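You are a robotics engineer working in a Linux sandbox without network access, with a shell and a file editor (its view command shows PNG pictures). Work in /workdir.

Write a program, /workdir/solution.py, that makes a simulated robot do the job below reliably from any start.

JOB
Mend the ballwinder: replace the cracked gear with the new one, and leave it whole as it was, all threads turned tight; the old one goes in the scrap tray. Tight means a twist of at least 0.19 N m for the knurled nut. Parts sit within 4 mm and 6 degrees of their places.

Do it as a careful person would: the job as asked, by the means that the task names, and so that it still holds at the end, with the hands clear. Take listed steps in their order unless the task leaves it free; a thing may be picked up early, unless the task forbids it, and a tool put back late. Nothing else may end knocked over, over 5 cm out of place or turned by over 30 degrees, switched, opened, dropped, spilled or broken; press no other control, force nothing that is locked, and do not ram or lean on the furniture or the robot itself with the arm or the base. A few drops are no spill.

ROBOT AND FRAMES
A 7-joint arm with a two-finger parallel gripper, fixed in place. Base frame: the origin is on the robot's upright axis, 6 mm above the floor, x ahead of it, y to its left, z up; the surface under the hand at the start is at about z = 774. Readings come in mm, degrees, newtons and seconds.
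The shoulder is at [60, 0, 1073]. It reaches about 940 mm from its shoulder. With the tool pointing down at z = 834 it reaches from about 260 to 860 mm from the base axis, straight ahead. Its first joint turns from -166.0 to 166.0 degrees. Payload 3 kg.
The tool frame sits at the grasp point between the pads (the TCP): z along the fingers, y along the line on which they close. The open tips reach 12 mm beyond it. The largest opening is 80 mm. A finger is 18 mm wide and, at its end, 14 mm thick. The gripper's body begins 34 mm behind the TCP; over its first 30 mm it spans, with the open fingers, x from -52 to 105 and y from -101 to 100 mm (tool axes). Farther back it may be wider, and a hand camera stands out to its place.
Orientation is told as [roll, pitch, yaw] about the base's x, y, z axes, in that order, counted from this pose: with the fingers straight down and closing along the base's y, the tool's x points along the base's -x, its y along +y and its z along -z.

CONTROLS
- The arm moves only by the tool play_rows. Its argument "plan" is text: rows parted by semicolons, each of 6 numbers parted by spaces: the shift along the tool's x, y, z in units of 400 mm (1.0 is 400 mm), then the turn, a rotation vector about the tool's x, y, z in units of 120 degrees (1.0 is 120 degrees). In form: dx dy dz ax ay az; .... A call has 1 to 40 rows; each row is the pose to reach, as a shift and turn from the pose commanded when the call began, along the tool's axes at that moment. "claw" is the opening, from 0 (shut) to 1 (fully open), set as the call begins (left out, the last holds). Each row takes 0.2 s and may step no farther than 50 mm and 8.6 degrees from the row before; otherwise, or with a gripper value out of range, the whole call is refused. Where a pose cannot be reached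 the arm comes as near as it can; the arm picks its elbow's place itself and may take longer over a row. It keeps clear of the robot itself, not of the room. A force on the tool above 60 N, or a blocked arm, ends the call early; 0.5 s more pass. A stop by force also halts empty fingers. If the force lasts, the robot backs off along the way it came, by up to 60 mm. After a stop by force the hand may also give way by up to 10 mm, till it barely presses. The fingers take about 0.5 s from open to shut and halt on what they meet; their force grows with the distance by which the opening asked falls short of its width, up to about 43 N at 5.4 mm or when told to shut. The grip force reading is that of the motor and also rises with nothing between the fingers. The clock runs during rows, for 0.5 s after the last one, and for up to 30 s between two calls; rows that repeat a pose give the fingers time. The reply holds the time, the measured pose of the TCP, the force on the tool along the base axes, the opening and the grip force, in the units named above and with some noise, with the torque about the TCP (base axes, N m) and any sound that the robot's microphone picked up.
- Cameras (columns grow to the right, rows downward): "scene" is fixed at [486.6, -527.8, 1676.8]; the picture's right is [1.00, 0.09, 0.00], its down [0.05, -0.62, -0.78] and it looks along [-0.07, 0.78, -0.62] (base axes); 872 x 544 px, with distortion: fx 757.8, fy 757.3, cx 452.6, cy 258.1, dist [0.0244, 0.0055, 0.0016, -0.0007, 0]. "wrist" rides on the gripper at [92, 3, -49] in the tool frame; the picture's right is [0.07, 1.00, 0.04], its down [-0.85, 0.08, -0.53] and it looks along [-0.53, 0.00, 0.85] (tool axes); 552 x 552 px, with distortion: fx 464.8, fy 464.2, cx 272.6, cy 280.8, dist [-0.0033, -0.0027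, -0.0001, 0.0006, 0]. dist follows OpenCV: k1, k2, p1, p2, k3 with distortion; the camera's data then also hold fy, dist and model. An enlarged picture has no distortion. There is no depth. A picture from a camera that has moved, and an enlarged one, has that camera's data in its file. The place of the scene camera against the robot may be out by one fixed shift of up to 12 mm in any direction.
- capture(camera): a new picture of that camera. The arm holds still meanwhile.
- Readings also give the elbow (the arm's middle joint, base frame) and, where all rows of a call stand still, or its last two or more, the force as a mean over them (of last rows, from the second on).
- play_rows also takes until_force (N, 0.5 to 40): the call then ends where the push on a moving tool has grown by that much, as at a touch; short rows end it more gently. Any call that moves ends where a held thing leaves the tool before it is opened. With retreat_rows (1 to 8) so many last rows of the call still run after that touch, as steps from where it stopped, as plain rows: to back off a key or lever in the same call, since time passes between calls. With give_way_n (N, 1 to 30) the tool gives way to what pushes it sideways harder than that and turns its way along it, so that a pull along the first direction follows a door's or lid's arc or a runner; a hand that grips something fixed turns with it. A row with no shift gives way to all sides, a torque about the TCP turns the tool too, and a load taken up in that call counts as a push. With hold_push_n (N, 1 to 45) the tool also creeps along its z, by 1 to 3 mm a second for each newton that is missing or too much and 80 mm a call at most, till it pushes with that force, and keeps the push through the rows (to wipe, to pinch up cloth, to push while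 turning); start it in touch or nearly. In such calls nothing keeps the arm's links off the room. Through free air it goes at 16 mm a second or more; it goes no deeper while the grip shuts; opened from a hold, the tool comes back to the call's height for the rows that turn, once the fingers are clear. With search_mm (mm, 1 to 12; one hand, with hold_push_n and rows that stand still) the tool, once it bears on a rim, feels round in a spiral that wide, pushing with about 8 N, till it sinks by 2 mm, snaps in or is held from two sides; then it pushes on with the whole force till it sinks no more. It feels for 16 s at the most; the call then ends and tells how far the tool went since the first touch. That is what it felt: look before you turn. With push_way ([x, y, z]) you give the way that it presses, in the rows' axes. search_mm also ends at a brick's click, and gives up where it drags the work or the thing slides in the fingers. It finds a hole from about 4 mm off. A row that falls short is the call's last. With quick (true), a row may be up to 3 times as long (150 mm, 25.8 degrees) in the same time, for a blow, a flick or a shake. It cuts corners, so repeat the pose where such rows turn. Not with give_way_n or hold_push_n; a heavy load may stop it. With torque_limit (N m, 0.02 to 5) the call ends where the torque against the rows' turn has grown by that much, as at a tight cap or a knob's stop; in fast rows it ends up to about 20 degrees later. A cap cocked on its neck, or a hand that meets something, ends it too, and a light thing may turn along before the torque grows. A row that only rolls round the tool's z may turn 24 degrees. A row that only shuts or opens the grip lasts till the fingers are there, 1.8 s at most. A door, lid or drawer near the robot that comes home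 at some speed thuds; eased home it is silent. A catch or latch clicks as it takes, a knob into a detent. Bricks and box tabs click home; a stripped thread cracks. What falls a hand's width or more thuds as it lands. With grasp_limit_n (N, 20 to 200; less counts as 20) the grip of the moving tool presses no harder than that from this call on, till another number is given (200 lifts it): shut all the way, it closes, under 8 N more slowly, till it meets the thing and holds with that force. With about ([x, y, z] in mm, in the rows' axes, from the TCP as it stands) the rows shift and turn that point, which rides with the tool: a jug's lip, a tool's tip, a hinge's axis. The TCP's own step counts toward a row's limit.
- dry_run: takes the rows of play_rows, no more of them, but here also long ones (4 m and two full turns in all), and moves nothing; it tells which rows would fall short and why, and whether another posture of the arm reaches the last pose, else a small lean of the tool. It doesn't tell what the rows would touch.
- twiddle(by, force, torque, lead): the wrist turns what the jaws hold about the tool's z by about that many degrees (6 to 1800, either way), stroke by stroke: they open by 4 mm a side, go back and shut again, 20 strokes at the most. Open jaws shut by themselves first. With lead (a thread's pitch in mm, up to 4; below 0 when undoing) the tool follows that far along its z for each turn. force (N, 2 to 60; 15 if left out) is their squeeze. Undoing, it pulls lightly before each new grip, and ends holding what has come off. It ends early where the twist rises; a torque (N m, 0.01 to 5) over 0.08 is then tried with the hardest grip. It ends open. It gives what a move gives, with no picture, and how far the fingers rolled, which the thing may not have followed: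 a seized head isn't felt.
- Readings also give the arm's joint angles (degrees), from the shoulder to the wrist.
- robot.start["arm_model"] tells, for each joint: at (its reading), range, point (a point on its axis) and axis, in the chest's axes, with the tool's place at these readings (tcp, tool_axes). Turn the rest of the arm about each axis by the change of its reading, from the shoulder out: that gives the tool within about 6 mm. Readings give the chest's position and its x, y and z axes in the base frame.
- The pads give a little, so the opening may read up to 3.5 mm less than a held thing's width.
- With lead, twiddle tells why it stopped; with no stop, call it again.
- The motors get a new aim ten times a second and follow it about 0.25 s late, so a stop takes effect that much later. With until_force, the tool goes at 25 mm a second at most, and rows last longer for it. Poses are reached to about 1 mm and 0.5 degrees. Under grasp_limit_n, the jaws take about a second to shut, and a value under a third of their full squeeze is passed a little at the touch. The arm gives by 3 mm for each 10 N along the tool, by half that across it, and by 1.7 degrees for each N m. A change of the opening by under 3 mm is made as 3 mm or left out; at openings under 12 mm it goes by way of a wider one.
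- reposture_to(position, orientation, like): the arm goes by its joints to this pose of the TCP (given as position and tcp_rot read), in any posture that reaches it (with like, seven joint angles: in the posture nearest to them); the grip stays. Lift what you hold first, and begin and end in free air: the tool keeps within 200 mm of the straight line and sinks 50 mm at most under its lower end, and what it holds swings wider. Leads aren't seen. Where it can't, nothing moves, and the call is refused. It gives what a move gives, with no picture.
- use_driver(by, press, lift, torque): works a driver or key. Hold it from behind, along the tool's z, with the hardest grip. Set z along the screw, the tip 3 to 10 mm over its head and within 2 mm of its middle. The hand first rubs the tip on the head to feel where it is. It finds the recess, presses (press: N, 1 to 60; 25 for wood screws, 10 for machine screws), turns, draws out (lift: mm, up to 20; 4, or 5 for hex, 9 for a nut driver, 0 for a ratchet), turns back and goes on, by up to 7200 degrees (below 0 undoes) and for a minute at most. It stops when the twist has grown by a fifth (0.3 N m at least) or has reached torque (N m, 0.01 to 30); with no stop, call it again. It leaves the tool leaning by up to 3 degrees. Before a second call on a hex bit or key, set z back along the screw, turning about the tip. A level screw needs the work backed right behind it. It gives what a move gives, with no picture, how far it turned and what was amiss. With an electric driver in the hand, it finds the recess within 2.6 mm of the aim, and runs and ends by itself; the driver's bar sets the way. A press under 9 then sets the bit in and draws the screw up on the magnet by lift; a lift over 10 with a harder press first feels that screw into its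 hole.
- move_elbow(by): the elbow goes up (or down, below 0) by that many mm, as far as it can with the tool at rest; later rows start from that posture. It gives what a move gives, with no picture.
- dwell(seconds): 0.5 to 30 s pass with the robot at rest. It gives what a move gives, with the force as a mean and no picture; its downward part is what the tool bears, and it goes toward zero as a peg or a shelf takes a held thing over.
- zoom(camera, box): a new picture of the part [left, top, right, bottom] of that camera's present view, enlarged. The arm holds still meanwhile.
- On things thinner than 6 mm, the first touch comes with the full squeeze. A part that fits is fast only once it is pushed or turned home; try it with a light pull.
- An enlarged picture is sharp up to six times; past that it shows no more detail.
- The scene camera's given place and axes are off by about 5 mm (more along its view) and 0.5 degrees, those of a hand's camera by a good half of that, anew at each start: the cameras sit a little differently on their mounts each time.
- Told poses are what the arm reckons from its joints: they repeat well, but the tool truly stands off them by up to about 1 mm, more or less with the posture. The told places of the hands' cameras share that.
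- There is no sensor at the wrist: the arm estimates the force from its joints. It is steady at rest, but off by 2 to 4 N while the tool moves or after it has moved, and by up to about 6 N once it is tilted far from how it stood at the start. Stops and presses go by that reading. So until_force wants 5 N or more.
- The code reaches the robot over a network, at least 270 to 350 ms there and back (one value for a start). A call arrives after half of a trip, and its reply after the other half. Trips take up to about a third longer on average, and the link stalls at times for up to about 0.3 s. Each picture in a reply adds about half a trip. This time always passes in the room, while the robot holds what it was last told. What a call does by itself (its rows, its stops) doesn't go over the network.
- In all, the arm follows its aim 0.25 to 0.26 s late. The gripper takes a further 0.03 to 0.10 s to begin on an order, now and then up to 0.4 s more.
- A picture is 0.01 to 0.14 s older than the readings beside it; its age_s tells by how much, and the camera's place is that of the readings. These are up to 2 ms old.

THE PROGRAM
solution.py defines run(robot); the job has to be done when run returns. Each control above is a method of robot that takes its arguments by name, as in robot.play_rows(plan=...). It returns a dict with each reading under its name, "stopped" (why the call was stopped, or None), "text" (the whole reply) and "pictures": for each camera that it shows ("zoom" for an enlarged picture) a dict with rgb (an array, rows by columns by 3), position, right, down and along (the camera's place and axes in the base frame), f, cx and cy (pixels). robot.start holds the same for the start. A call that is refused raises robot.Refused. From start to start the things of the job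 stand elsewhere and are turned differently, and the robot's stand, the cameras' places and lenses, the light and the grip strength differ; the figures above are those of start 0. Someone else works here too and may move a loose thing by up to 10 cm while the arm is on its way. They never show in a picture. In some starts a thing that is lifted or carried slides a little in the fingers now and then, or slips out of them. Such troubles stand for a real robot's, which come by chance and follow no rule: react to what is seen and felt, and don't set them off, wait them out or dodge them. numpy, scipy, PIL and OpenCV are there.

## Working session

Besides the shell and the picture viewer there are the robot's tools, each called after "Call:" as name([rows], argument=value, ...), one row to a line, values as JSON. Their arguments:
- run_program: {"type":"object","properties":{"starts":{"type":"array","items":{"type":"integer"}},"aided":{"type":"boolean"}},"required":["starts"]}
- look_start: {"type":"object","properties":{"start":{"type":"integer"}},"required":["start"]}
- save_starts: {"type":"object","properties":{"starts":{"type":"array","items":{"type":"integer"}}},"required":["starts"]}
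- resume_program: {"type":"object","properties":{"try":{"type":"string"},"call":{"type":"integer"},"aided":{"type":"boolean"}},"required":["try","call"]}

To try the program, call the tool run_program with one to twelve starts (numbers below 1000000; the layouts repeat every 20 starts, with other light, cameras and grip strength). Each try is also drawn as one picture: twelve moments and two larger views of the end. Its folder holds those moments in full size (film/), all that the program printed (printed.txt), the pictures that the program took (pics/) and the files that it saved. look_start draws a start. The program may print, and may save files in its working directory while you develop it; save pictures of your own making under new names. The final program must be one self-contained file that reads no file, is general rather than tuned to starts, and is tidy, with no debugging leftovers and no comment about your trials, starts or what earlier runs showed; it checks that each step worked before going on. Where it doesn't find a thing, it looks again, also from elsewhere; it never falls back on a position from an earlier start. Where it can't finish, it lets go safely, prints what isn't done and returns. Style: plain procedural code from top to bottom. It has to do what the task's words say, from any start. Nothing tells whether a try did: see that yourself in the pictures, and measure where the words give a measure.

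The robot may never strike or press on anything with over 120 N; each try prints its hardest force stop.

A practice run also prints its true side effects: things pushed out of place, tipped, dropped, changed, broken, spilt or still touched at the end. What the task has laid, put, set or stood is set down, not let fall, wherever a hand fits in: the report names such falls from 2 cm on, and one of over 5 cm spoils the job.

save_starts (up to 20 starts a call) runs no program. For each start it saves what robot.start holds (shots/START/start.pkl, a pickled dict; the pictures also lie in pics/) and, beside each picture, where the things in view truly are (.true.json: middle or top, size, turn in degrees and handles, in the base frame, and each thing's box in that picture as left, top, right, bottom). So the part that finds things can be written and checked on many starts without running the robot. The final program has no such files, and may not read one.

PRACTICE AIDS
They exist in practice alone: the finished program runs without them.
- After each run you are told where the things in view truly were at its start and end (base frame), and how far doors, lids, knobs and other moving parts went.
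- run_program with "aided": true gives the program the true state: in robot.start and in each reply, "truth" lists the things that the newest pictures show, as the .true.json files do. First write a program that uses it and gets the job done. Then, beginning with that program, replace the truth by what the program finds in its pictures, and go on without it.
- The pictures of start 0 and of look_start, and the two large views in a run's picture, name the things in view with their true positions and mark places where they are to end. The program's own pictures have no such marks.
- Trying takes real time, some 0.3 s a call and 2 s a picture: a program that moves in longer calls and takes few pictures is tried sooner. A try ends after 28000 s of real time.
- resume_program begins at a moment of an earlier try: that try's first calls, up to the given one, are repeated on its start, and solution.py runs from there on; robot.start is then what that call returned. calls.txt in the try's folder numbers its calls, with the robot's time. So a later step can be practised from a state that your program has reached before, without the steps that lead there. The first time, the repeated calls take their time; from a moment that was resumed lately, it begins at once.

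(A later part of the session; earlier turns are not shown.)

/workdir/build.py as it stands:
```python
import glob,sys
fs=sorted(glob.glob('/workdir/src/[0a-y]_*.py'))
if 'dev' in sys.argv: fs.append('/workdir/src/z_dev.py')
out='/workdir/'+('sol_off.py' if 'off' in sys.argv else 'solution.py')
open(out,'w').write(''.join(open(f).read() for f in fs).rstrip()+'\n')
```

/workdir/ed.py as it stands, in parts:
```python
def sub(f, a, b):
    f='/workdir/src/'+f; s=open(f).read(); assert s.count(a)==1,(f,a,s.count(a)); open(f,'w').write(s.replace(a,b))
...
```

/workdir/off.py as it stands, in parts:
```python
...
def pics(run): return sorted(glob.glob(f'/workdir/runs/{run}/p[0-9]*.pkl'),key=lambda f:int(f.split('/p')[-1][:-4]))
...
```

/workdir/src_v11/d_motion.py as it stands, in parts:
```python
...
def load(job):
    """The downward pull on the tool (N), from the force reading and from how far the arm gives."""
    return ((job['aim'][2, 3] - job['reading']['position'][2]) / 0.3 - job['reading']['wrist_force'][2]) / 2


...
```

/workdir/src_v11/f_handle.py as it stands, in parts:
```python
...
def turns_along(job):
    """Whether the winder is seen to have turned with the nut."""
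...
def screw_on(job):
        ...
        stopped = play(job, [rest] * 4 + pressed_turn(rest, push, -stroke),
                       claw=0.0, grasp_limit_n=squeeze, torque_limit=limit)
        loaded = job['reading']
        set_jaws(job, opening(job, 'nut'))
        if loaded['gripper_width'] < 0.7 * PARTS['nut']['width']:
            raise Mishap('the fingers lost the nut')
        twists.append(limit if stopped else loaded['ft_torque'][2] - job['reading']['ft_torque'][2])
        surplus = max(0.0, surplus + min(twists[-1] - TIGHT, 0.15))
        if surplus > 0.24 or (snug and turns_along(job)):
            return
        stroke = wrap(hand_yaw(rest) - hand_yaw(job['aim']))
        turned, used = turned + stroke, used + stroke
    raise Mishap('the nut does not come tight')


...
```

Call:
run_program(starts=[306,307,308,309,310,311,312,313])

```text
start 306: the program ran to its end; ended at 1066 s after 484 calls; force stops 0; side effects: none; picture: runs/062_start306/film.png
truly, at the start (base frame, mm): ballwinder base middle [592.0, -48.0, 840.0], turned -104.0 degrees; large gear middle [606.0, 9.0, 841.0], turned -104.0 degrees; new gear middle [568.0, -241.0, 811.0], turned -89.0 degrees; gear cover middle [595.0, -36.0, 845.0], turned -104.0 degrees; winding spool middle [584.0, -82.0, 880.0], turned -104.0 degrees; crank middle [611.0, 31.0, 876.0], turned 76.0 degrees; knurled nut middle [606.0, 9.0, 876.0], turned -104.0 degrees; scrap top [675.0, 155.0, 804.0], turned -89.0 degrees
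truly, at the end (base frame, mm): ballwinder base middle [593.0, -45.0, 840.0], turned -104.0 degrees; large gear middle [608.0, 12.0, 841.0], turned -103.0 degrees; gear cover middle [595.0, -35.0, 845.0], turned -104.0 degrees; winding spool middle [586.0, -80.0, 880.0], turned -101.0 degrees; crank middle [612.0, 33.0, 876.0], turned 76.0 degrees; knurled nut middle [607.0, 12.0, 876.0], turned 56.0 degrees; cracked gear middle [678.0, 154.0, 814.0], turned -89.0 degrees; scrap top [677.0, 155.0, 804.0], turned -89.0 degrees; purple project board middle [624.0, -81.0, 789.0], turned -89.0 degrees; scrap tray middle [677.0, 155.0, 810.0], turned -89.0 degrees; ballwinder leaflet middle [915.0, 45.0, 910.0], turned -86.0 degrees; iron heat dial middle [753.0, 323.0, 856.0], turned to 0.0 degrees (shut 0.0, open 270.0); iron middle [738.0, 322.0, 853.0], turned 4.0 degrees
truly, parts that move: iron heat dial turns from 0 (shut) to 270 (open) degrees: 0 at the start, 0 to 0 on the way, 0 at the end; starch bottle trigger turns from 0 (shut) to 20 (open) degrees: -0 at the start, -0 to -0 on the way, -0 at the end; bobbin winder start key slides from 0 (shut) to 2 (open) mm: -0 at the start, -0 to -0 on the way, -0 at the end
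The ballwinder is mended and the cracked gear is in the scrap tray.

start 307: the program ran to its end; ended at 974 s after 416 calls; force stops 0; side effects: none; picture: runs/062_start307/film.png
truly, at the start (base frame, mm): ballwinder base middle [524.0, 499.0, 849.0], turned -37.0 degrees; large gear middle [476.0, 536.0, 851.0], turned -37.0 degrees; new gear middle [665.0, 313.0, 819.0], turned 73.0 degrees; gear cover middle [514.0, 507.0, 854.0], turned -37.0 degrees; winding spool middle [552.0, 477.0, 890.0], turned -37.0 degrees; crank middle [458.0, 550.0, 886.0], turned 143.0 degrees; knurled nut middle [476.0, 536.0, 886.0], turned -37.0 degrees; scrap top [416.0, 670.0, 812.0], turned -146.0 degrees; small orange t-shirt middle [106.0, 637.0, 816.0], its own corners (two of the hem, then the upper outer ends) [[169.0, 589.0, 786.0], [109.0, 630.0, 786.0], [132.0, 744.0, 785.0], [98.0, 543.0, 785.0]], the middle of its top edge [57.0, 708.0, 789.0], 20% lying open; scrap tray middle [416.0, 670.0, 818.0], turned -146.0 degrees
truly, at the end (base frame, mm): ballwinder base middle [524.0, 499.0, 849.0], turned -37.0 degrees; large gear middle [476.0, 535.0, 851.0], turned -33.0 degrees; gear cover middle [515.0, 506.0, 854.0], turned -37.0 degrees; winding spool middle [553.0, 477.0, 890.0], turned -39.0 degrees; crank middle [457.0, 546.0, 886.0], turned 146.0 degrees; knurled nut middle [475.0, 535.0, 886.0], turned -133.0 degrees; cracked gear middle [417.0, 671.0, 823.0], turned 34.0 degrees; scrap top [417.0, 672.0, 812.0], turned -147.0 degrees; purple project board middle [564.0, 471.0, 796.0], turned -42.0 degrees; scrap tray middle [417.0, 672.0, 818.0], turned -147.0 degrees; ballwinder leaflet middle [688.0, 779.0, 917.0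], turned -40.0 degrees; iron heat dial middle [376.0, 859.0, 863.0], turned to 0.0 degrees (shut 0.0, open 270.0); iron middle [367.0, 848.0, 860.0], turned 50.0 degrees
truly, parts that move: iron heat dial turns from 0 (shut) to 270 (open) degrees: 0 at the start, 0 to 0 on the way, 0 at the end; starch bottle trigger turns from 0 (shut) to 20 (open) degrees: -0 at the start, -0 to -0 on the way, -0 at the end; bobbin winder start key slides from 0 (shut) to 2 (open) mm: -0 at the start, -0 to -0 on the way, -0 at the end
The ballwinder is mended and the cracked gear is in the scrap tray.

start 308: the program ran to its end; ended at 993 s after 440 calls; force stops 0; side effects: none; picture: runs/062_start308/film.png
truly, at the start (base frame, mm): ballwinder base middle [226.0, 609.0, 845.0], turned -21.0 degrees; large gear middle [169.0, 630.0, 847.0], turned -21.0 degrees; new gear middle [453.0, 526.0, 815.0], turned 16.0 degrees; gear cover middle [215.0, 613.0, 851.0], turned -21.0 degrees; winding spool middle [260.0, 596.0, 886.0], turned -21.0 degrees; crank middle [148.0, 638.0, 882.0], turned 159.0 degrees; knurled nut middle [169.0, 630.0, 882.0], turned -20.0 degrees; scrap top [60.0, 691.0, 808.0], turned -122.0 degrees; purple project board middle [289.0, 632.0, 792.0], turned -8.0 degrees; scrap tray middle [60.0, 691.0, 814.0], turned -122.0 degrees
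truly, at the end (base frame, mm): ballwinder base middle [224.0, 611.0, 845.0], turned -20.0 degrees; large gear middle [168.0, 632.0, 847.0], turned -17.0 degrees; gear cover middle [214.0, 616.0, 851.0], turned -20.0 degrees; winding spool middle [259.0, 599.0, 886.0], turned -22.0 degrees; crank middle [146.0, 638.0, 882.0], turned 163.0 degrees; knurled nut middle [167.0, 632.0, 882.0], turned 118.0 degrees; cracked gear middle [63.0, 698.0, 819.0], turned -14.0 degrees; scrap tray middle [62.0, 698.0, 814.0], turned -123.0 degrees; purple project board middle [289.0, 636.0, 792.0], turned -9.0 degrees; ballwinder leaflet middle [193.0, 950.0, 913.0], turned -5.0 degrees; iron heat dial middle [-109.0, 838.0, 860.0], turned to 0.0 degrees (shut 0.0, open 270.0); starch bottle trigger middle [427.0, 957.0, 961.0], turned to -0.0 degrees (shut 0.0, open 20.0); iron middle [-110.0, 823.0, 856.0], turned 85.0 degrees; tape measure middle [498.0, 795.0, 812.0], turned -23.0 degrees
truly, parts that move: starch bottle trigger turns from 0 (shut) to 20 (open) degrees: -0 at the start, -0 to -0 on the way, -0 at the end; bobbin winder start key slides from 0 (shut) to 2 (open) mm: -0 at the start, -0 to -0 on the way, -0 at the end; iron heat dial turns from 0 (shut) to 270 (open) degrees: 0 at the start, 0 to 0 on the way, 0 at the end
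The ballwinder is mended and the cracked gear is in the scrap tray.

start 309: the program ran to its end; ended at 1098 s after 470 calls; force stops 0; side effects: none; picture: runs/062_start309/film.png
truly, at the start (base frame, mm): ballwinder base middle [581.0, 301.0, 837.0], turned -70.0 degrees; large gear middle [560.0, 359.0, 839.0], turned -70.0 degrees; new gear middle [653.0, 113.0, 806.0], turned -36.0 degrees; gear cover middle [577.0, 312.0, 843.0], turned -70.0 degrees; winding spool middle [594.0, 266.0, 879.0], turned -70.0 degrees; crank middle [552.0, 380.0, 875.0], turned 110.0 degrees; knurled nut middle [560.0, 359.0, 875.0], turned -70.0 degrees; scrap top [460.0, 495.0, 800.0], turned -121.0 degrees; scrap tray middle [460.0, 495.0, 806.0], turned -121.0 degrees; small orange t-shirt middle [158.0, 478.0, 803.0], its own corners (two of the hem, then the upper outer ends) [[217.0, 425.0, 773.0], [160.0, 470.0, 773.0], [193.0, 582.0, 773.0], [142.0, 385.0, 773.0]], the middle of its top edge [115.0, 553.0, 777.0], 20% lying open; iron heat dial middle [447.0, 676.0, 851.0], turned to 0.0 degrees (shut 0.0, open 270.0); purple project board middle [586.0, 286.0, 784.0], turned -48.0 degrees
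truly, at the end (base frame, mm): ballwinder base middle [581.0, 303.0, 837.0], turned -70.0 degrees; large gear middle [559.0, 360.0, 839.0], turned -69.0 degrees; gear cover middle [577.0, 313.0, 843.0], turned -70.0 degrees; winding spool middle [594.0, 267.0, 879.0], turned -69.0 degrees; crank middle [551.0, 381.0, 875.0], turned 111.0 degrees; knurled nut middle [559.0, 360.0, 875.0], turned 148.0 degrees; cracked gear middle [461.0, 497.0, 811.0], turned -31.0 degrees; scrap top [460.0, 496.0, 800.0], turned -121.0 degrees; purple project board middle [587.0, 287.0, 784.0], turned -48.0 degrees; scrap tray middle [460.0, 496.0, 806.0], turned -121.0 degrees; ballwinder leaflet middle [750.0, 569.0, 904.0], turned -45.0 degrees; iron heat dial middle [447.0, 676.0, 851.0], turned to 0.0 degrees (shut 0.0, open 270.0); iron middle [436.0, 665.0, 847.0], turned 45.0 degrees
truly, parts that move: iron heat dial turns from 0 (shut) to 270 (open) degrees: 0 at the start, 0 to 0 on the way, 0 at the end; starch bottle trigger turns from 0 (shut) to 20 (open) degrees: -0 at the start, -0 to -0 on the way, -0 at the end; bobbin winder start key slides from 0 (shut) to 2 (open) mm: -0 at the start, -0 to -0 on the way, -0 at the end; presser foot lever turns from 0 (shut) to 50 (open) degrees: 48 at the start, 48 to 48 on the way, 48 at the end; sewing machine needle bar slides from 0 (shut) to 24 (open) mm: 0 at the start, 0 to 0 on the way, 0 at the end; sewing machine presser foot slides from 0 (shut) to 5 (open) mm: -0 at the start, -0 to -0 on the way, -0 at the end
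The ballwinder is mended and the cracked gear is in the scrap tray.

start 310: the program ran to its end; ended at 804 s after 348 calls; force stops 0; side effects: none; picture: runs/062_start310/film.png
truly, at the start (base frame, mm): ballwinder base middle [580.0, 473.0, 853.0], turned -23.0 degrees; large gear middle [523.0, 497.0, 855.0], turned -23.0 degrees; new gear middle [671.0, 281.0, 823.0], turned -86.0 degrees; gear cover middle [569.0, 478.0, 859.0], turned -23.0 degrees; winding spool middle [614.0, 458.0, 896.0], turned -23.0 degrees; crank middle [502.0, 507.0, 891.0], turned 157.0 degrees; knurled nut middle [523.0, 497.0, 892.0], turned -23.0 degrees; scrap top [477.0, 629.0, 816.0], turned -1.0 degrees
truly, at the end (base frame, mm): ballwinder base middle [579.0, 474.0, 853.0], turned -23.0 degrees; large gear middle [522.0, 499.0, 855.0], turned -21.0 degrees; gear cover middle [567.0, 480.0, 859.0], turned -23.0 degrees; winding spool middle [613.0, 460.0, 896.0], turned -24.0 degrees; crank middle [501.0, 507.0, 891.0], turned 159.0 degrees; knurled nut middle [522.0, 499.0, 892.0], turned 128.0 degrees; cracked gear middle [479.0, 632.0, 827.0], turned -1.0 degrees; scrap top [477.0, 631.0, 816.0], turned -1.0 degrees; purple project board middle [609.0, 448.0, 800.0], turned -42.0 degrees; scrap tray middle [477.0, 631.0, 822.0], turned -1.0 degrees; ballwinder leaflet middle [739.0, 749.0, 921.0], turned -44.0 degrees; iron heat dial middle [434.0, 853.0, 868.0], turned to 0.0 degrees (shut 0.0, open 270.0); iron middle [424.0, 842.0, 864.0], turned 46.0 degrees
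truly, parts that move: iron heat dial turns from 0 (shut) to 270 (open) degrees: 0 at the start, 0 to 0 on the way, 0 at the end; starch bottle trigger turns from 0 (shut) to 20 (open) degrees: -0 at the start, -0 to -0 on the way, -0 at the end; bobbin winder start key slides from 0 (shut) to 2 (open) mm: -0 at the start, -0 to -0 on the way, -0 at the end
The ballwinder is mended and the cracked gear is in the scrap tray.

start 311: the program ran to its end; ended at 1024 s after 444 calls; force stops 0; side effects: none; picture: runs/062_start311/film.png
truly, at the start (base frame, mm): ballwinder base middle [577.0, -146.0, 845.0], turned -67.0 degrees; large gear middle [553.0, -89.0, 847.0], turned -67.0 degrees; new gear middle [497.0, -358.0, 815.0], turned 24.0 degrees; gear cover middle [572.0, -134.0, 851.0], turned -67.0 degrees; winding spool middle [592.0, -179.0, 887.0], turned -67.0 degrees; crank middle [543.0, -68.0, 882.0], turned 113.0 degrees; knurled nut middle [553.0, -89.0, 883.0], turned -67.0 degrees; scrap top [627.0, 61.0, 808.0], turned -99.0 degrees; small orange t-shirt middle [403.0, 254.0, 813.0], its own corners (two of the hem, then the upper outer ends) [[407.0, 175.0, 782.0], [399.0, 247.0, 782.0], [502.0, 302.0, 782.0], [325.0, 200.0, 782.0]], the middle of its top edge [426.0, 338.0, 786.0], 20% lying open; scrap tray middle [627.0, 61.0, 814.0], turned -99.0 degrees; purple project board middle [575.0, -184.0, 792.0], turned -89.0 degrees; iron heat dial middle [747.0, 188.0, 860.0], turned to 0.0 degrees (shut 0.0, open 270.0)
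truly, at the end (base frame, mm): ballwinder base middle [576.0, -143.0, 845.0], turned -65.0 degrees; large gear middle [550.0, -88.0, 847.0], turned -66.0 degrees; gear cover middle [571.0, -133.0, 851.0], turned -65.0 degrees; winding spool middle [592.0, -176.0, 887.0], turned -63.0 degrees; crank middle [541.0, -67.0, 882.0], turned 113.0 degrees; knurled nut middle [550.0, -87.0, 883.0], turned 110.0 degrees; cracked gear middle [632.0, 61.0, 819.0], turned -10.0 degrees; scrap top [632.0, 61.0, 808.0], turned -100.0 degrees; purple project board middle [579.0, -184.0, 792.0], turned -89.0 degrees; scrap tray middle [632.0, 61.0, 814.0], turned -100.0 degrees; ballwinder leaflet middle [883.0, -104.0, 913.0], turned -91.0 degrees; iron middle [732.0, 188.0, 856.0], turned -1.0 degrees; small orange t-shirt middle [403.0, 254.0, 813.0], its own corners (two of the hem, then the upper outer ends) [[407.0, 175.0, 782.0], [399.0, 247.0, 782.0], [502.0, 302.0, 782.0], [325.0, 200.0, 782.0]], the middle of its top edge [426.0, 338.0, 786.0], 20% lying open
truly, parts that move: iron heat dial turns from 0 (shut) to 270 (open) degrees: 0 at the start, 0 to 0 on the way, 0 at the end; starch bottle trigger turns from 0 (shut) to 20 (open) degrees: -0 at the start, -0 to -0 on the way, -0 at the end
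Trouble: the fingers did not close on the nut.
The ballwinder is mended and the cracked gear is in the scrap tray.

start 312: the program ran to its end; ended at 1010 s after 444 calls; force stops 0; side effects: none; picture: runs/062_start312/film.png
truly, at the start (base frame, mm): ballwinder base middle [240.0, 583.0, 838.0], turned 1.0 degrees; large gear middle [178.0, 583.0, 840.0], turned 1.0 degrees; new gear middle [413.0, 539.0, 807.0], turned -138.0 degrees; gear cover middle [228.0, 583.0, 844.0], turned 1.0 degrees; winding spool middle [278.0, 584.0, 880.0], turned 1.0 degrees; crank middle [155.0, 582.0, 876.0], turned -179.0 degrees; knurled nut middle [178.0, 583.0, 876.0], turned 1.0 degrees; scrap top [24.0, 637.0, 801.0], turned -2.0 degrees; purple project board middle [263.0, 594.0, 784.0], turned 2.0 degrees
truly, at the end (base frame, mm): ballwinder base middle [239.0, 584.0, 838.0], turned 0.0 degrees; large gear middle [177.0, 584.0, 840.0], turned 0.0 degrees; gear cover middle [226.0, 584.0, 844.0], turned 0.0 degrees; winding spool middle [275.0, 584.0, 880.0], turned 1.0 degrees; crank middle [154.0, 583.0, 876.0], turned -180.0 degrees; knurled nut middle [177.0, 584.0, 876.0], turned -14.0 degrees; cracked gear middle [24.0, 639.0, 811.0], turned -2.0 degrees; scrap top [24.0, 638.0, 801.0], turned -2.0 degrees; purple project board middle [263.0, 595.0, 784.0], turned 2.0 degrees; scrap tray middle [24.0, 638.0, 807.0], turned -2.0 degrees; starch bottle trigger middle [348.0, 880.0, 952.0], turned to -0.0 degrees (shut 0.0, open 20.0); ballwinder leaflet middle [128.0, 893.0, 905.0], turned 2.0 degrees; iron heat dial middle [-156.0, 742.0, 851.0], turned to 0.0 degrees (shut 0.0, open 270.0); starch bottle middle [372.0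, 899.0, 884.0], turned 38.0 degrees
truly, parts that move: starch bottle trigger turns from 0 (shut) to 20 (open) degrees: -0 at the start, -0 to -0 on the way, -0 at the end; iron heat dial turns from 0 (shut) to 270 (open) degrees: 0 at the start, 0 to 0 on the way, 0 at the end; bobbin winder start key slides from 0 (shut) to 2 (open) mm: -0 at the start, -0 to -0 on the way, -0 at the end
Trouble: the new gear slipped out of the fingers.
Trouble: the crank has swivelled in the fingers.
The ballwinder is mended and the cracked gear is in the scrap tray.

start 313: the program ran to its end; ended at 956 s after 418 calls; force stops 0; side effects: none; picture: runs/062_start313/film.png
truly, at the start (base frame, mm): ballwinder base middle [251.0, 713.0, 841.0], turned 24.0 degrees; large gear middle [195.0, 688.0, 843.0], turned 24.0 degrees; new gear middle [457.0, 657.0, 810.0], turned 55.0 degrees; gear cover middle [240.0, 708.0, 846.0], turned 24.0 degrees; winding spool middle [284.0, 728.0, 882.0], turned 24.0 degrees; crank middle [174.0, 678.0, 878.0], turned -156.0 degrees; knurled nut middle [195.0, 688.0, 879.0], turned 24.0 degrees; scrap top [56.0, 781.0, 803.0], turned 103.0 degrees; small orange t-shirt middle [-222.0, 571.0, 808.0], its own corners (two of the hem, then the upper outer ends) [[-142.0, 572.0, 778.0], [-215.0, 567.0, 778.0], [-266.0, 672.0, 778.0], [-170.0, 492.0, 778.0]], the middle of its top edge [-304.0, 597.0, 782.0], 20% lying open; button blank middle [-395.0, 610.0, 780.0], turned 0.0 degrees
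truly, at the end (base frame, mm): ballwinder base middle [251.0, 715.0, 841.0], turned 25.0 degrees; large gear middle [196.0, 690.0, 843.0], turned 26.0 degrees; gear cover middle [240.0, 711.0, 846.0], turned 25.0 degrees; winding spool middle [285.0, 732.0, 882.0], turned 25.0 degrees; crank middle [176.0, 680.0, 878.0], turned -154.0 degrees; knurled nut middle [196.0, 690.0, 878.0], turned 129.0 degrees; cracked gear middle [56.0, 786.0, 814.0], turned 13.0 degrees; scrap top [57.0, 787.0, 803.0], turned 103.0 degrees; purple project board middle [283.0, 732.0, 788.0], turned -3.0 degrees; scrap tray middle [57.0, 787.0, 809.0], turned 103.0 degrees; starch bottle trigger middle [398.0, 1007.0, 957.0], turned to -0.0 degrees (shut 0.0, open 20.0); ballwinder leaflet middle [153.0, 1038.0, 909.0], turned -3.0 degrees; starch bottle middle [429.0, 1008.0, 889.0], turned 2.0 degrees
truly, parts that move: starch bottle trigger turns from 0 (shut) to 20 (open) degrees: -0 at the start, -0 to -0 on the way, -0 at the end; iron heat dial turns from 0 (shut) to 270 (open) degrees: 0 at the start, 0 to 0 on the way, 0 at the end; bobbin winder start key slides from 0 (shut) to 2 (open) mm: -0 at the start, -0 to -0 on the way, -0 at the end
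The ballwinder is mended and the cracked gear is in the scrap tray.
```

```bash
cd /workdir && python3 - <<'E'
from off import *
for f in (pics('059_start305')[12],pics('059_start305')[-1]):
    d=pickle.load(open(f,'rb')); print([t for t in d['truth'] if 'nut' in t['name']])
E
cat > gearpics.py <<'E'
# for each run: the last picture that shows the open case (much teal), and the last picture of all
import sys,glob,cv2,numpy as np
rows=[]
for run in sys.argv[1:]:
    F=sorted(glob.glob(f'runs/{run}/pics/*_wrist.png')); best=None
    for f in F:
        im=cv2.imread(f); h=cv2.cvtColor(cv2.blur(im,(5,5)),cv2.COLOR_BGR2HSV)
        teal=(h[...,0]>70)&(h[...,0]<105)&(h[...,1]>50)
        if teal[150:350,176:376].mean()>0.17 and teal.mean()>0.1: best=f
    im=cv2.resize(cv2.imread(best)[40:460,66:486],(300,300),interpolation=cv2.INTER_AREA); cv2.putText(im,run[4:]+' '+best[-13:-10],(4,16),0,0.55,(0,255,255),1); rows.append(im)
while len(rows)%4: rows.append(rows[0]*0)
cv2.imwrite('v/a.png',np.vstack([np.hstack(rows[i:i+4]) for i in range(0,len(rows),4)]))
E
python3 gearpics.py $(ls runs | grep ^062)
```

```text
[{'name': 'knurled nut', 'centre': [504.0, 378.0, 871.0], 'size': [26.0, 26.0, 17.0], 'yaw': -35.0, 'tilt': 0, 'foot_top_z': [863.0, 880.0]}]
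[{'name': 'knurled nut', 'centre': [502.0, 377.0, 871.0], 'size': [26.0, 26.0, 17.0], 'yaw': 6.0, 'tilt': 0, 'foot_top_z': [863.0, 879.0]}]
```

View /workdir/v/a.png

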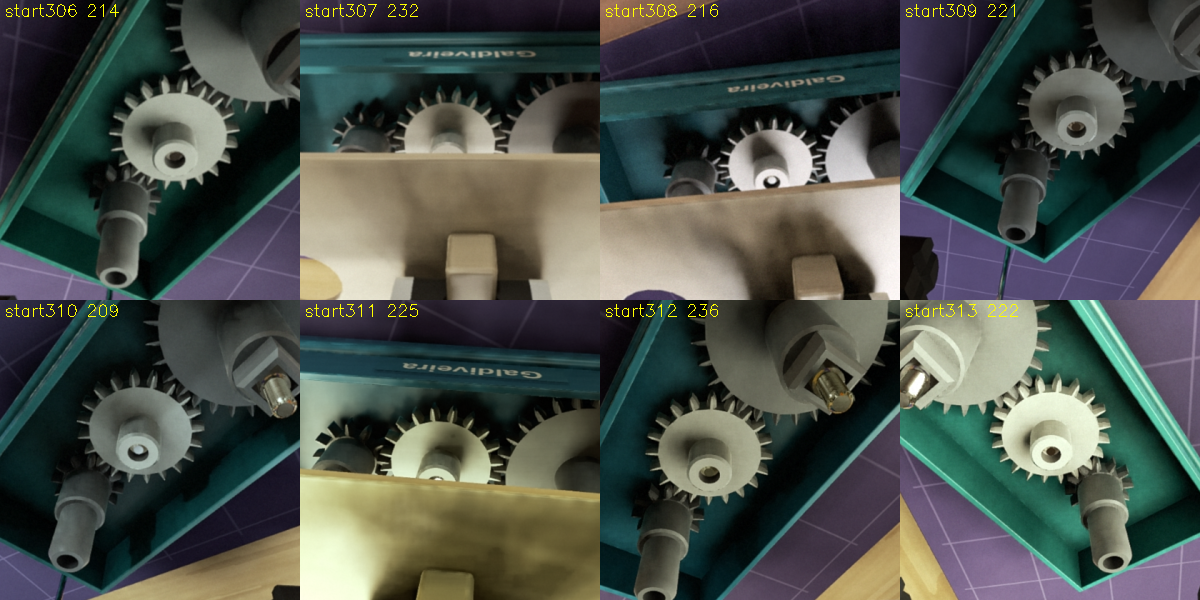

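```bash
cd /workdir && python3 - <<'E'
from ed import *
sub('f_handle.py','''turns_along(job)):
            return
''','''turns_along(job)):
            print(f'The nut is tightened with about {twists[-1]:.2f} N m.')
            return
''')
E
python3 build.py && cp -r src src_v12 && awk 'length>120' solution.py; diff -r src_v11 src_v12; python3 -c "import solution"; md5sum solution.py
```

```text
diff -r src_v11/f_handle.py src_v12/f_handle.py
94a95
>             print(f'The nut is tightened with about {twists[-1]:.2f} N m.')
5c3f348061a31a3f58c557f7c9abef06  solution.py
```

Call:
run_program(starts=[314,315,316,317,420,421,425,430])

```text
start 314: the program ran to its end; ended at 843 s after 367 calls; force stops 0; side effects: none; picture: runs/063_start314/film.png
truly, at the start (base frame, mm): ballwinder base middle [536.0, 310.0, 854.0], turned -49.0 degrees; large gear middle [496.0, 355.0, 855.0], turned -49.0 degrees; new gear middle [645.0, 143.0, 824.0], turned 35.0 degrees; gear cover middle [528.0, 319.0, 859.0], turned -49.0 degrees; winding spool middle [559.0, 283.0, 894.0], turned -49.0 degrees; crank middle [481.0, 371.0, 890.0], turned 131.0 degrees; knurled nut middle [496.0, 355.0, 890.0], turned -49.0 degrees; scrap top [452.0, 525.0, 818.0], turned 78.0 degrees; purple project board middle [580.0, 321.0, 801.0], turned -44.0 degrees; scrap tray middle [452.0, 525.0, 824.0], turned 78.0 degrees
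truly, at the end (base frame, mm): ballwinder base middle [536.0, 313.0, 854.0], turned -49.0 degrees; large gear middle [497.0, 358.0, 855.0], turned -47.0 degrees; gear cover middle [528.0, 323.0, 859.0], turned -49.0 degrees; winding spool middle [559.0, 287.0, 894.0], turned -49.0 degrees; crank middle [482.0, 374.0, 890.0], turned 133.0 degrees; knurled nut middle [497.0, 358.0, 890.0], turned -101.0 degrees; cracked gear middle [455.0, 527.0, 828.0], turned -12.0 degrees; scrap top [454.0, 526.0, 818.0], turned 78.0 degrees; purple project board middle [580.0, 322.0, 801.0], turned -45.0 degrees; scrap tray middle [454.0, 526.0, 824.0], turned 78.0 degrees; ballwinder leaflet middle [710.0, 638.0, 921.0], turned -47.0 degrees; tape measure middle [862.0, 313.0, 820.0], turned -117.0 degrees
truly, parts that move: iron heat dial turns from 0 (shut) to 270 (open) degrees: 0 at the start, 0 to 0 on the way, 0 at the end; starch bottle trigger turns from 0 (shut) to 20 (open) degrees: -0 at the start, -0 to -0 on the way, -0 at the end; presser foot lever turns from 0 (shut) to 50 (open) degrees: 48 at the start, 48 to 48 on the way, 48 at the end; bobbin winder start key slides from 0 (shut) to 2 (open) mm: -0 at the start, -0 to -0 on the way, -0 at the end
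The nut is tightened with about 0.44 N m.
The ballwinder is mended and the cracked gear is in the scrap tray.

start 315: the program ran to its end; ended at 904 s after 389 calls; force stops 0; side effects: none; picture: runs/063_start315/film.png
truly, at the start (base frame, mm): ballwinder base middle [265.0, 619.0, 848.0], turned -4.0 degrees; large gear middle [203.0, 623.0, 850.0], turned -4.0 degrees; new gear middle [459.0, 507.0, 817.0], turned 55.0 degrees; gear cover middle [253.0, 620.0, 854.0], turned -4.0 degrees; winding spool middle [303.0, 617.0, 891.0], turned -4.0 degrees; crank middle [179.0, 625.0, 887.0], turned 176.0 degrees; knurled nut middle [203.0, 623.0, 887.0], turned -4.0 degrees; scrap top [73.0, 624.0, 810.0], turned 66.0 degrees; small orange t-shirt middle [-198.0, 393.0, 814.0], its own corners (two of the hem, then the upper outer ends) [[-119.0, 397.0, 783.0], [-191.0, 389.0, 783.0], [-246.0, 493.0, 783.0], [-144.0, 316.0, 783.0]], the middle of its top edge [-281.0, 417.0, 787.0], 20% lying open; iron heat dial middle [-130.0, 737.0, 861.0], turned to 0.0 degrees (shut 0.0, open 270.0); scrap tray middle [73.0, 624.0, 817.0], turned 66.0 degrees; iron middle [-130.0, 722.0, 857.0], turned 89.0 degrees; coat button middle [-336.0, 569.0, 789.0], turned 11.0 degrees; coat button middle [-335.0, 601.0, 789.0], turned -13.0 degrees; button dish middle [-352.0, 585.0, 796.0], turned -91.0 degrees
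truly, at the end (base frame, mm): ballwinder base middle [265.0, 621.0, 848.0], turned -3.0 degrees; large gear middle [203.0, 624.0, 850.0], turned 0.0 degrees; gear cover middle [253.0, 622.0, 854.0], turned -3.0 degrees; winding spool middle [304.0, 619.0, 891.0], turned -4.0 degrees; crank middle [180.0, 624.0, 887.0], turned 179.0 degrees; knurled nut middle [202.0, 624.0, 887.0], turned -14.0 degrees; cracked gear middle [73.0, 631.0, 821.0], turned 66.0 degrees; scrap top [73.0, 629.0, 810.0], turned 66.0 degrees; scrap tray middle [73.0, 629.0, 817.0], turned 66.0 degrees; purple project board middle [300.0, 581.0, 794.0], turned 0.0 degrees; ballwinder leaflet middle [162.0, 873.0, 914.0], turned -1.0 degrees; starch bottle trigger middle [434.0, 869.0, 962.0], turned to -0.0 degrees (shut 0.0, open 20.0); iron heat dial middle [-130.0, 737.0, 861.0], turned to 0.0 degrees (shut 0.0, open 270.0); tape measure middle [486.0, 777.0, 816.0], turned -37.0 degrees; starch bottle middle [454.0, 892.0, 894.0], turned 49.0 degrees; iron middle [-130.0, 722.0, 857.0], turned 89.0 degrees
truly, parts that move: iron heat dial turns from 0 (shut) to 270 (open) degrees: 0 at the start, 0 to 0 on the way, 0 at the end; starch bottle trigger turns from 0 (shut) to 20 (open) degrees: -0 at the start, -0 to -0 on the way, -0 at the end; bobbin winder start key slides from 0 (shut) to 2 (open) mm: -0 at the start, -0 to -0 on the way, -0 at the end
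The nut is tightened with about 0.39 N m.
The ballwinder is mended and the cracked gear is in the scrap tray.

start 316: the program ran to its end; ended at 928 s after 392 calls; force stops 0; side effects: none; picture: runs/063_start316/film.png
truly, at the start (base frame, mm): ballwinder base middle [252.0, 637.0, 843.0], turned -5.0 degrees; large gear middle [190.0, 643.0, 845.0], turned -5.0 degrees; new gear middle [405.0, 606.0, 812.0], turned 37.0 degrees; gear cover middle [239.0, 639.0, 849.0], turned -5.0 degrees; winding spool middle [288.0, 634.0, 885.0], turned -5.0 degrees; crank middle [167.0, 645.0, 880.0], turned 175.0 degrees; knurled nut middle [190.0, 643.0, 881.0], turned -5.0 degrees; scrap top [-5.0, 703.0, 805.0], turned -172.0 degrees; purple project board middle [241.0, 654.0, 790.0], turned 0.0 degrees
truly, at the end (base frame, mm): ballwinder base middle [252.0, 637.0, 843.0], turned -4.0 degrees; large gear middle [191.0, 642.0, 845.0], turned -2.0 degrees; gear cover middle [241.0, 638.0, 849.0], turned -4.0 degrees; winding spool middle [290.0, 634.0, 885.0], turned -2.0 degrees; crank middle [169.0, 642.0, 880.0], turned 177.0 degrees; knurled nut middle [191.0, 642.0, 881.0], turned -61.0 degrees; cracked gear middle [-5.0, 705.0, 816.0], turned 8.0 degrees; scrap top [-5.0, 704.0, 805.0], turned -172.0 degrees; purple project board middle [241.0, 654.0, 790.0], turned 0.0 degrees; scrap tray middle [-5.0, 704.0, 811.0], turned -172.0 degrees; ballwinder leaflet middle [129.0, 979.0, 911.0], turned -2.0 degrees; starch bottle trigger middle [382.0, 1013.0, 958.0], turned to -0.0 degrees (shut 0.0, open 20.0)
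truly, parts that move: starch bottle trigger turns from 0 (shut) to 20 (open) degrees: -0 at the start, -0 to -0 on the way, -0 at the end; iron heat dial turns from 0 (shut) to 270 (open) degrees: 0 at the start, 0 to 0 on the way, 0 at the end
Trouble: the cover slipped out of the fingers.
The nut is tightened with about 0.33 N m.
The ballwinder is mended and the cracked gear is in the scrap tray.

start 317: the program ran to its end; ended at 1071 s after 466 calls; force stops 0; side effects: none; picture: runs/063_start317/film.png
truly, at the start (base frame, mm): ballwinder base middle [566.0, -26.0, 835.0], turned -88.0 degrees; large gear middle [564.0, 34.0, 836.0], turned -88.0 degrees; new gear middle [566.0, -228.0, 805.0], turned 3.0 degrees; gear cover middle [566.0, -14.0, 840.0], turned -88.0 degrees; winding spool middle [567.0, -62.0, 875.0], turned -88.0 degrees; crank middle [564.0, 57.0, 871.0], turned 92.0 degrees; knurled nut middle [564.0, 34.0, 872.0], turned -88.0 degrees; scrap top [643.0, 178.0, 799.0], turned 28.0 degrees; purple project board middle [603.0, -57.0, 783.0], turned -88.0 degrees
truly, at the end (base frame, mm): ballwinder base middle [568.0, -24.0, 835.0], turned -87.0 degrees; large gear middle [565.0, 36.0, 836.0], turned -84.0 degrees; gear cover middle [567.0, -13.0, 840.0], turned -87.0 degrees; winding spool middle [570.0, -60.0, 875.0], turned -80.0 degrees; crank middle [563.0, 58.0, 871.0], turned 95.0 degrees; knurled nut middle [565.0, 35.0, 872.0], turned -148.0 degrees; cracked gear middle [652.0, 180.0, 809.0], turned -62.0 degrees; scrap top [652.0, 179.0, 799.0], turned 27.0 degrees; purple project board middle [610.0, -56.0, 783.0], turned -89.0 degrees; scrap tray middle [652.0, 179.0, 805.0], turned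 27.0 degrees; ballwinder leaflet middle [910.0, 60.0, 904.0], turned -87.0 degrees; iron heat dial middle [757.0, 343.0, 850.0], turned to 0.0 degrees (shut 0.0, open 270.0); starch bottle trigger middle [922.0, -180.0, 951.0], turned to -0.0 degrees (shut 0.0, open 20.0); iron middle [742.0, 342.0, 847.0], turned 3.0 degrees
truly, parts that move: iron heat dial turns from 0 (shut) to 270 (open) degrees: 0 at the start, 0 to 0 on the way, 0 at the end; starch bottle trigger turns from 0 (shut) to 20 (open) degrees: -0 at the start, -0 to -0 on the way, -0 at the end; bobbin winder start key slides from 0 (shut) to 2 (open) mm: -0 at the start, -0 to -0 on the way, -0 at the end
Trouble: the fingers did not close on the new gear.
Trouble: the new gear slipped out of the fingers.
The nut is tightened with about 0.43 N m.
The ballwinder is mended and the cracked gear is in the scrap tray.

start 420: the program ran to its end; ended at 1128 s after 478 calls; force stops 0; side effects: none; picture: runs/063_start420/film.png
truly, at the start (base frame, mm): ballwinder base middle [538.0, 400.0, 839.0], turned -52.0 degrees; large gear middle [501.0, 448.0, 841.0], turned -52.0 degrees; new gear middle [640.0, 238.0, 809.0], turned 65.0 degrees; gear cover middle [531.0, 410.0, 845.0], turned -52.0 degrees; winding spool middle [560.0, 372.0, 880.0], turned -52.0 degrees; crank middle [487.0, 466.0, 876.0], turned 128.0 degrees; knurled nut middle [501.0, 448.0, 876.0], turned -52.0 degrees; scrap top [451.0, 605.0, 802.0], turned 164.0 degrees; small orange t-shirt middle [125.0, 610.0, 806.0], its own corners (two of the hem, then the upper outer ends) [[185.0, 559.0, 776.0], [127.0, 603.0, 776.0], [158.0, 715.0, 775.0], [111.0, 517.0, 775.0]], the middle of its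 top edge [80.0, 685.0, 779.0], 20% lying open
truly, at the end (base frame, mm): ballwinder base middle [538.0, 402.0, 839.0], turned -52.0 degrees; large gear middle [501.0, 449.0, 841.0], turned -49.0 degrees; gear cover middle [532.0, 411.0, 845.0], turned -52.0 degrees; winding spool middle [561.0, 373.0, 880.0], turned -48.0 degrees; crank middle [486.0, 466.0, 876.0], turned 131.0 degrees; knurled nut middle [501.0, 449.0, 876.0], turned 88.0 degrees; cracked gear middle [453.0, 607.0, 813.0], turned -15.0 degrees; scrap top [452.0, 607.0, 802.0], turned 164.0 degrees; purple project board middle [570.0, 411.0, 786.0], turned -44.0 degrees; scrap tray middle [452.0, 607.0, 808.0], turned 164.0 degrees; ballwinder leaflet middle [715.0, 714.0, 907.0], turned -44.0 degrees; iron heat dial middle [409.0, 814.0, 853.0], turned to 0.0 degrees (shut 0.0, open 270.0); starch bottle trigger middle [929.0, 520.0, 955.0], turned to -0.0 degrees (shut 0.0, open 20.0)
truly, parts that move: iron heat dial turns from 0 (shut) to 270 (open) degrees: 0 at the start, 0 to 0 on the way, 0 at the end; starch bottle trigger turns from 0 (shut) to 20 (open) degrees: -0 at the start, -0 to -0 on the way, -0 at the end; presser foot lever turns from 0 (shut) to 50 (open) degrees: 48 at the start, 48 to 48 on the way, 48 at the end
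Trouble: the new gear slipped out of the fingers.
The nut is tightened with about 0.40 N m.
The ballwinder is mended and the cracked gear is in the scrap tray.

start 421: the program ran to its end; ended at 654 s after 295 calls; force stops 0; side effects: none; picture: runs/063_start421/film.png
truly, at the start (base frame, mm): ballwinder base middle [491.0, 290.0, 852.0], turned -34.0 degrees; large gear middle [439.0, 325.0, 853.0], turned -34.0 degrees; new gear middle [577.0, 78.0, 821.0], turned 115.0 degrees; gear cover middle [481.0, 297.0, 857.0], turned -34.0 degrees; winding spool middle [522.0, 269.0, 894.0], turned -34.0 degrees; crank middle [420.0, 339.0, 890.0], turned 146.0 degrees; knurled nut middle [439.0, 325.0, 890.0], turned -34.0 degrees; scrap top [375.0, 484.0, 814.0], turned 130.0 degrees; small orange t-shirt middle [84.0, 498.0, 818.0], its own corners (two of the hem, then the upper outer ends) [[137.0, 438.0, 788.0], [86.0, 490.0, 788.0], [132.0, 597.0, 787.0], [58.0, 407.0, 787.0]], the middle of its top edge [51.0, 578.0, 791.0], 20% lying open; scrap tray middle [375.0, 484.0, 820.0], turned 130.0 degrees; iron heat dial middle [395.0, 660.0, 865.0], turned to 0.0 degrees (shut 0.0, open 270.0)
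truly, at the end (base frame, mm): ballwinder base middle [491.0, 291.0, 852.0], turned -34.0 degrees; large gear middle [439.0, 326.0, 853.0], turned -32.0 degrees; small gear middle [522.0, 270.0, 852.0], turned -34.0 degrees; new gear middle [577.0, 79.0, 821.0], turned 115.0 degrees; gear cover middle [364.0, 125.0, 794.0], turned -50.0 degrees; winding spool middle [451.0, 16.0, 827.0], turned -64.0 degrees; crank middle [240.0, 261.0, 805.0], turned 162.0 degrees; knurled nut middle [187.0, 323.0, 795.0], turned -12.0 degrees; cracked gear middle [520.0, -63.0, 797.0], turned 160.0 degrees; scrap top [375.0, 485.0, 814.0], turned 130.0 degrees; purple project board middle [505.0, 254.0, 798.0], turned -50.0 degrees; thread spool middle [851.0, 63.0, 811.0], turned -35.0 degrees; tape measure middle [828.0, 164.0, 820.0], turned -99.0 degrees
truly, parts that move: iron heat dial turns from 0 (shut) to 270 (open) degrees: 0 at the start, 0 to 0 on the way, 0 at the end; starch bottle trigger turns from 0 (shut) to 20 (open) degrees: -0 at the start, -0 to -0 on the way, -0 at the end
Trouble: the old gear did not meet the floor of the tray.
Trouble: the old gear did not meet the floor of the tray.
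Trouble: the old gear did not meet the floor of the tray.
Trouble: the old gear did not meet the floor of the tray.
Trouble: the old gear did not meet the floor of the tray.
Trouble: the old gear did not meet the floor of the tray.
Not done: scrap the old gear, mount the new gear, mount the cover, mount the spool, mount the crank, fasten the nut.

start 425: the program ran to its end; ended at 784 s after 336 calls; force stops 0; side effects: none; picture: runs/063_start425/film.png
truly, at the start (base frame, mm): ballwinder base middle [552.0, 344.0, 835.0], turned -35.0 degrees; large gear middle [504.0, 378.0, 836.0], turned -35.0 degrees; new gear middle [648.0, 149.0, 805.0], turned -153.0 degrees; gear cover middle [542.0, 351.0, 840.0], turned -35.0 degrees; winding spool middle [581.0, 324.0, 875.0], turned -35.0 degrees; crank middle [485.0, 391.0, 871.0], turned 145.0 degrees; knurled nut middle [504.0, 378.0, 871.0], turned -35.0 degrees; scrap top [447.0, 515.0, 799.0], turned 12.0 degrees; small orange t-shirt middle [118.0, 555.0, 803.0], its own corners (two of the hem, then the upper outer ends) [[177.0, 503.0, 773.0], [120.0, 547.0, 773.0], [152.0, 659.0, 773.0], [103.0, 462.0, 773.0]], the middle of its top edge [74.0, 630.0, 777.0], 20% lying open; scrap tray middle [447.0, 515.0, 805.0], turned 12.0 degrees; iron heat dial middle [405.0, 756.0, 851.0], turned to 0.0 degrees (shut 0.0, open 270.0); iron middle [394.0, 745.0, 847.0], turned 45.0 degrees
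truly, at the end (base frame, mm): ballwinder base middle [552.0, 344.0, 835.0], turned -35.0 degrees; large gear middle [503.0, 377.0, 836.0], turned -35.0 degrees; small gear middle [581.0, 324.0, 835.0], turned -35.0 degrees; new gear middle [648.0, 149.0, 805.0], turned -153.0 degrees; gear cover middle [427.0, 205.0, 779.0], turned -46.0 degrees; winding spool middle [541.0, 86.0, 810.0], turned -61.0 degrees; crank middle [316.0, 320.0, 789.0], turned 164.0 degrees; knurled nut middle [260.0, 377.0, 780.0], turned -30.0 degrees; cracked gear middle [626.0, -1.0, 782.0], turned -21.0 degrees; scrap top [447.0, 516.0, 799.0], turned 12.0 degrees; spare bobbin middle [898.0, 34.0, 778.0], turned -26.0 degrees; spare bobbin middle [923.0, 114.0, 778.0], turned -49.0 degrees; purple project board middle [581.0, 325.0, 783.0], turned -46.0 degrees; thread spool middle [949.0, 211.0, 796.0], turned -72.0 degrees; thread spool middle [982.0, 159.0, 796.0], turned -56.0 degrees
truly, parts that move: iron heat dial turns from 0 (shut) to 270 (open) degrees: 0 at the start, 0 to 0 on the way, 0 at the end; starch bottle trigger turns from 0 (shut) to 20 (open) degrees: -0 at the start, -0 to -0 on the way, -0 at the end; bobbin winder start key slides from 0 (shut) to 2 (open) mm: -0 at the start, -0 to -0 on the way, -0 at the end; sewing machine needle bar slides from 0 (shut) to 24 (open) mm: 0 at the start, 0 to 0 on the way, 0 at the end; sewing machine presser bar slides from 0 (shut) to 12 (open) mm: 12 at the start, 12 to 12 on the way, 12 at the end; sewing machine presser foot slides from 0 (shut) to 5 (open) mm: -0 at the start, -0 to -0 on the way, -0 at the end
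Trouble: the old gear did not meet the floor of the tray.
Trouble: the old gear did not meet the floor of the tray.
Trouble: the old gear slipped out of the fingers.
Trouble: the old gear did not meet the floor of the tray.
Trouble: the old gear did not meet the floor of the tray.
Trouble: the old gear did not meet the floor of the tray.
Trouble: the old gear did not meet the floor of the tray.
Not done: scrap the old gear, mount the new gear, mount the cover, mount the spool, mount the crank, fasten the nut.

start 430: the program ran to its end; ended at 981 s after 439 calls; force stops 0; side effects: none; picture: runs/063_start430/film.png
truly, at the start (base frame, mm): ballwinder base middle [580.0, 473.0, 853.0], turned -23.0 degrees; large gear middle [523.0, 498.0, 855.0], turned -23.0 degrees; new gear middle [671.0, 281.0, 823.0], turned -86.0 degrees; gear cover middle [569.0, 478.0, 859.0], turned -23.0 degrees; winding spool middle [614.0, 458.0, 896.0], turned -23.0 degrees; crank middle [501.0, 507.0, 891.0], turned 157.0 degrees; knurled nut middle [523.0, 498.0, 892.0], turned -23.0 degrees; scrap top [477.0, 629.0, 816.0], turned -1.0 degrees; small orange t-shirt middle [148.0, 651.0, 820.0], its own corners (two of the hem, then the upper outer ends) [[208.0, 599.0, 790.0], [150.0, 643.0, 790.0], [182.0, 756.0, 790.0], [133.0, 558.0, 790.0]], the middle of its top edge [104.0, 726.0, 794.0], 20% lying open
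truly, at the end (base frame, mm): ballwinder base middle [579.0, 473.0, 853.0], turned -23.0 degrees; large gear middle [522.0, 497.0, 855.0], turned -23.0 degrees; gear cover middle [568.0, 478.0, 859.0], turned -23.0 degrees; winding spool middle [615.0, 459.0, 896.0], turned -22.0 degrees; crank middle [501.0, 505.0, 891.0], turned 157.0 degrees; knurled nut middle [522.0, 497.0, 892.0], turned 140.0 degrees; cracked gear middle [476.0, 630.0, 827.0], turned -1.0 degrees; scrap top [477.0, 630.0, 816.0], turned -1.0 degrees; purple project board middle [609.0, 447.0, 800.0], turned -42.0 degrees; scrap tray middle [477.0, 630.0, 822.0], turned -1.0 degrees; ballwinder leaflet middle [739.0, 750.0, 921.0], turned -44.0 degrees; iron heat dial middle [434.0, 853.0, 868.0], turned to 0.0 degrees (shut 0.0, open 270.0); iron middle [424.0, 842.0, 864.0], turned 46.0 degrees
truly, parts that move: iron heat dial turns from 0 (shut) to 270 (open) degrees: 0 at the start, 0 to 0 on the way, 0 at the end; starch bottle trigger turns from 0 (shut) to 20 (open) degrees: -0 at the start, -0 to -0 on the way, -0 at the end; bobbin winder start key slides from 0 (shut) to 2 (open) mm: -0 at the start, -0 to -0 on the way, -0 at the end; bobbin winder spindle turns from 0 (shut) to 360 (open) degrees: -0 at the start, -0 to -0 on the way, -0 at the end
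The nut is tightened with about 0.43 N m.
The ballwinder is mended and the cracked gear is in the scrap tray.
```

```bash
cd /workdir; for r in 421 425; do ls runs/063_start$r/pics | grep png | tr '\n' ' ' | sed 's/_wrist.png//g' | cut -c1-330; echo; done; python3 - <<'E'
import glob,cv2,numpy as np
ims=[]
for r in (421,425):
    F=sorted(glob.glob(f'/workdir/runs/063_start{r}/pics/*_wrist.png'))
    for f in F[14:20]+F[32:38]:
        im=cv2.resize(cv2.imread(f),(300,300),interpolation=cv2.INTER_AREA); cv2.putText(im,f'{r} {f[-13:-10]}',(4,16),0,0.55,(0,255,255),1); ims.append(im)
cv2.imwrite('/workdir/v/a.png',np.vstack([np.hstack(ims[i:i+6]) for i in range(0,len(ims),6)]))
E
```

```text
000_scene.png 000 002 003_scene.png 005 008 010 013 015 018 024 026 029 031 034 036 040 043 045 048 051 060 068 072 131 139 143 151 159 162 170 178 181 188 196 203 206 214 222 229 232 240 248 255 258 266 274 281 284 292 299 307 310 317 325 332 

000_scene.png 000 002 003_scene.png 005 008 010 013 015 018 024 026 029 031 034 036 040 043 045 048 052 054 057 059 063 065 067 070 072 080 088 092 151 159 163 171 179 182 184 186 188 191 200 207 210 217 223 231 234 241 247 254 258 268 270 273 275 280 286 294 301 304 311 318 325 328 335 342 350 353 359 363 371 
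```

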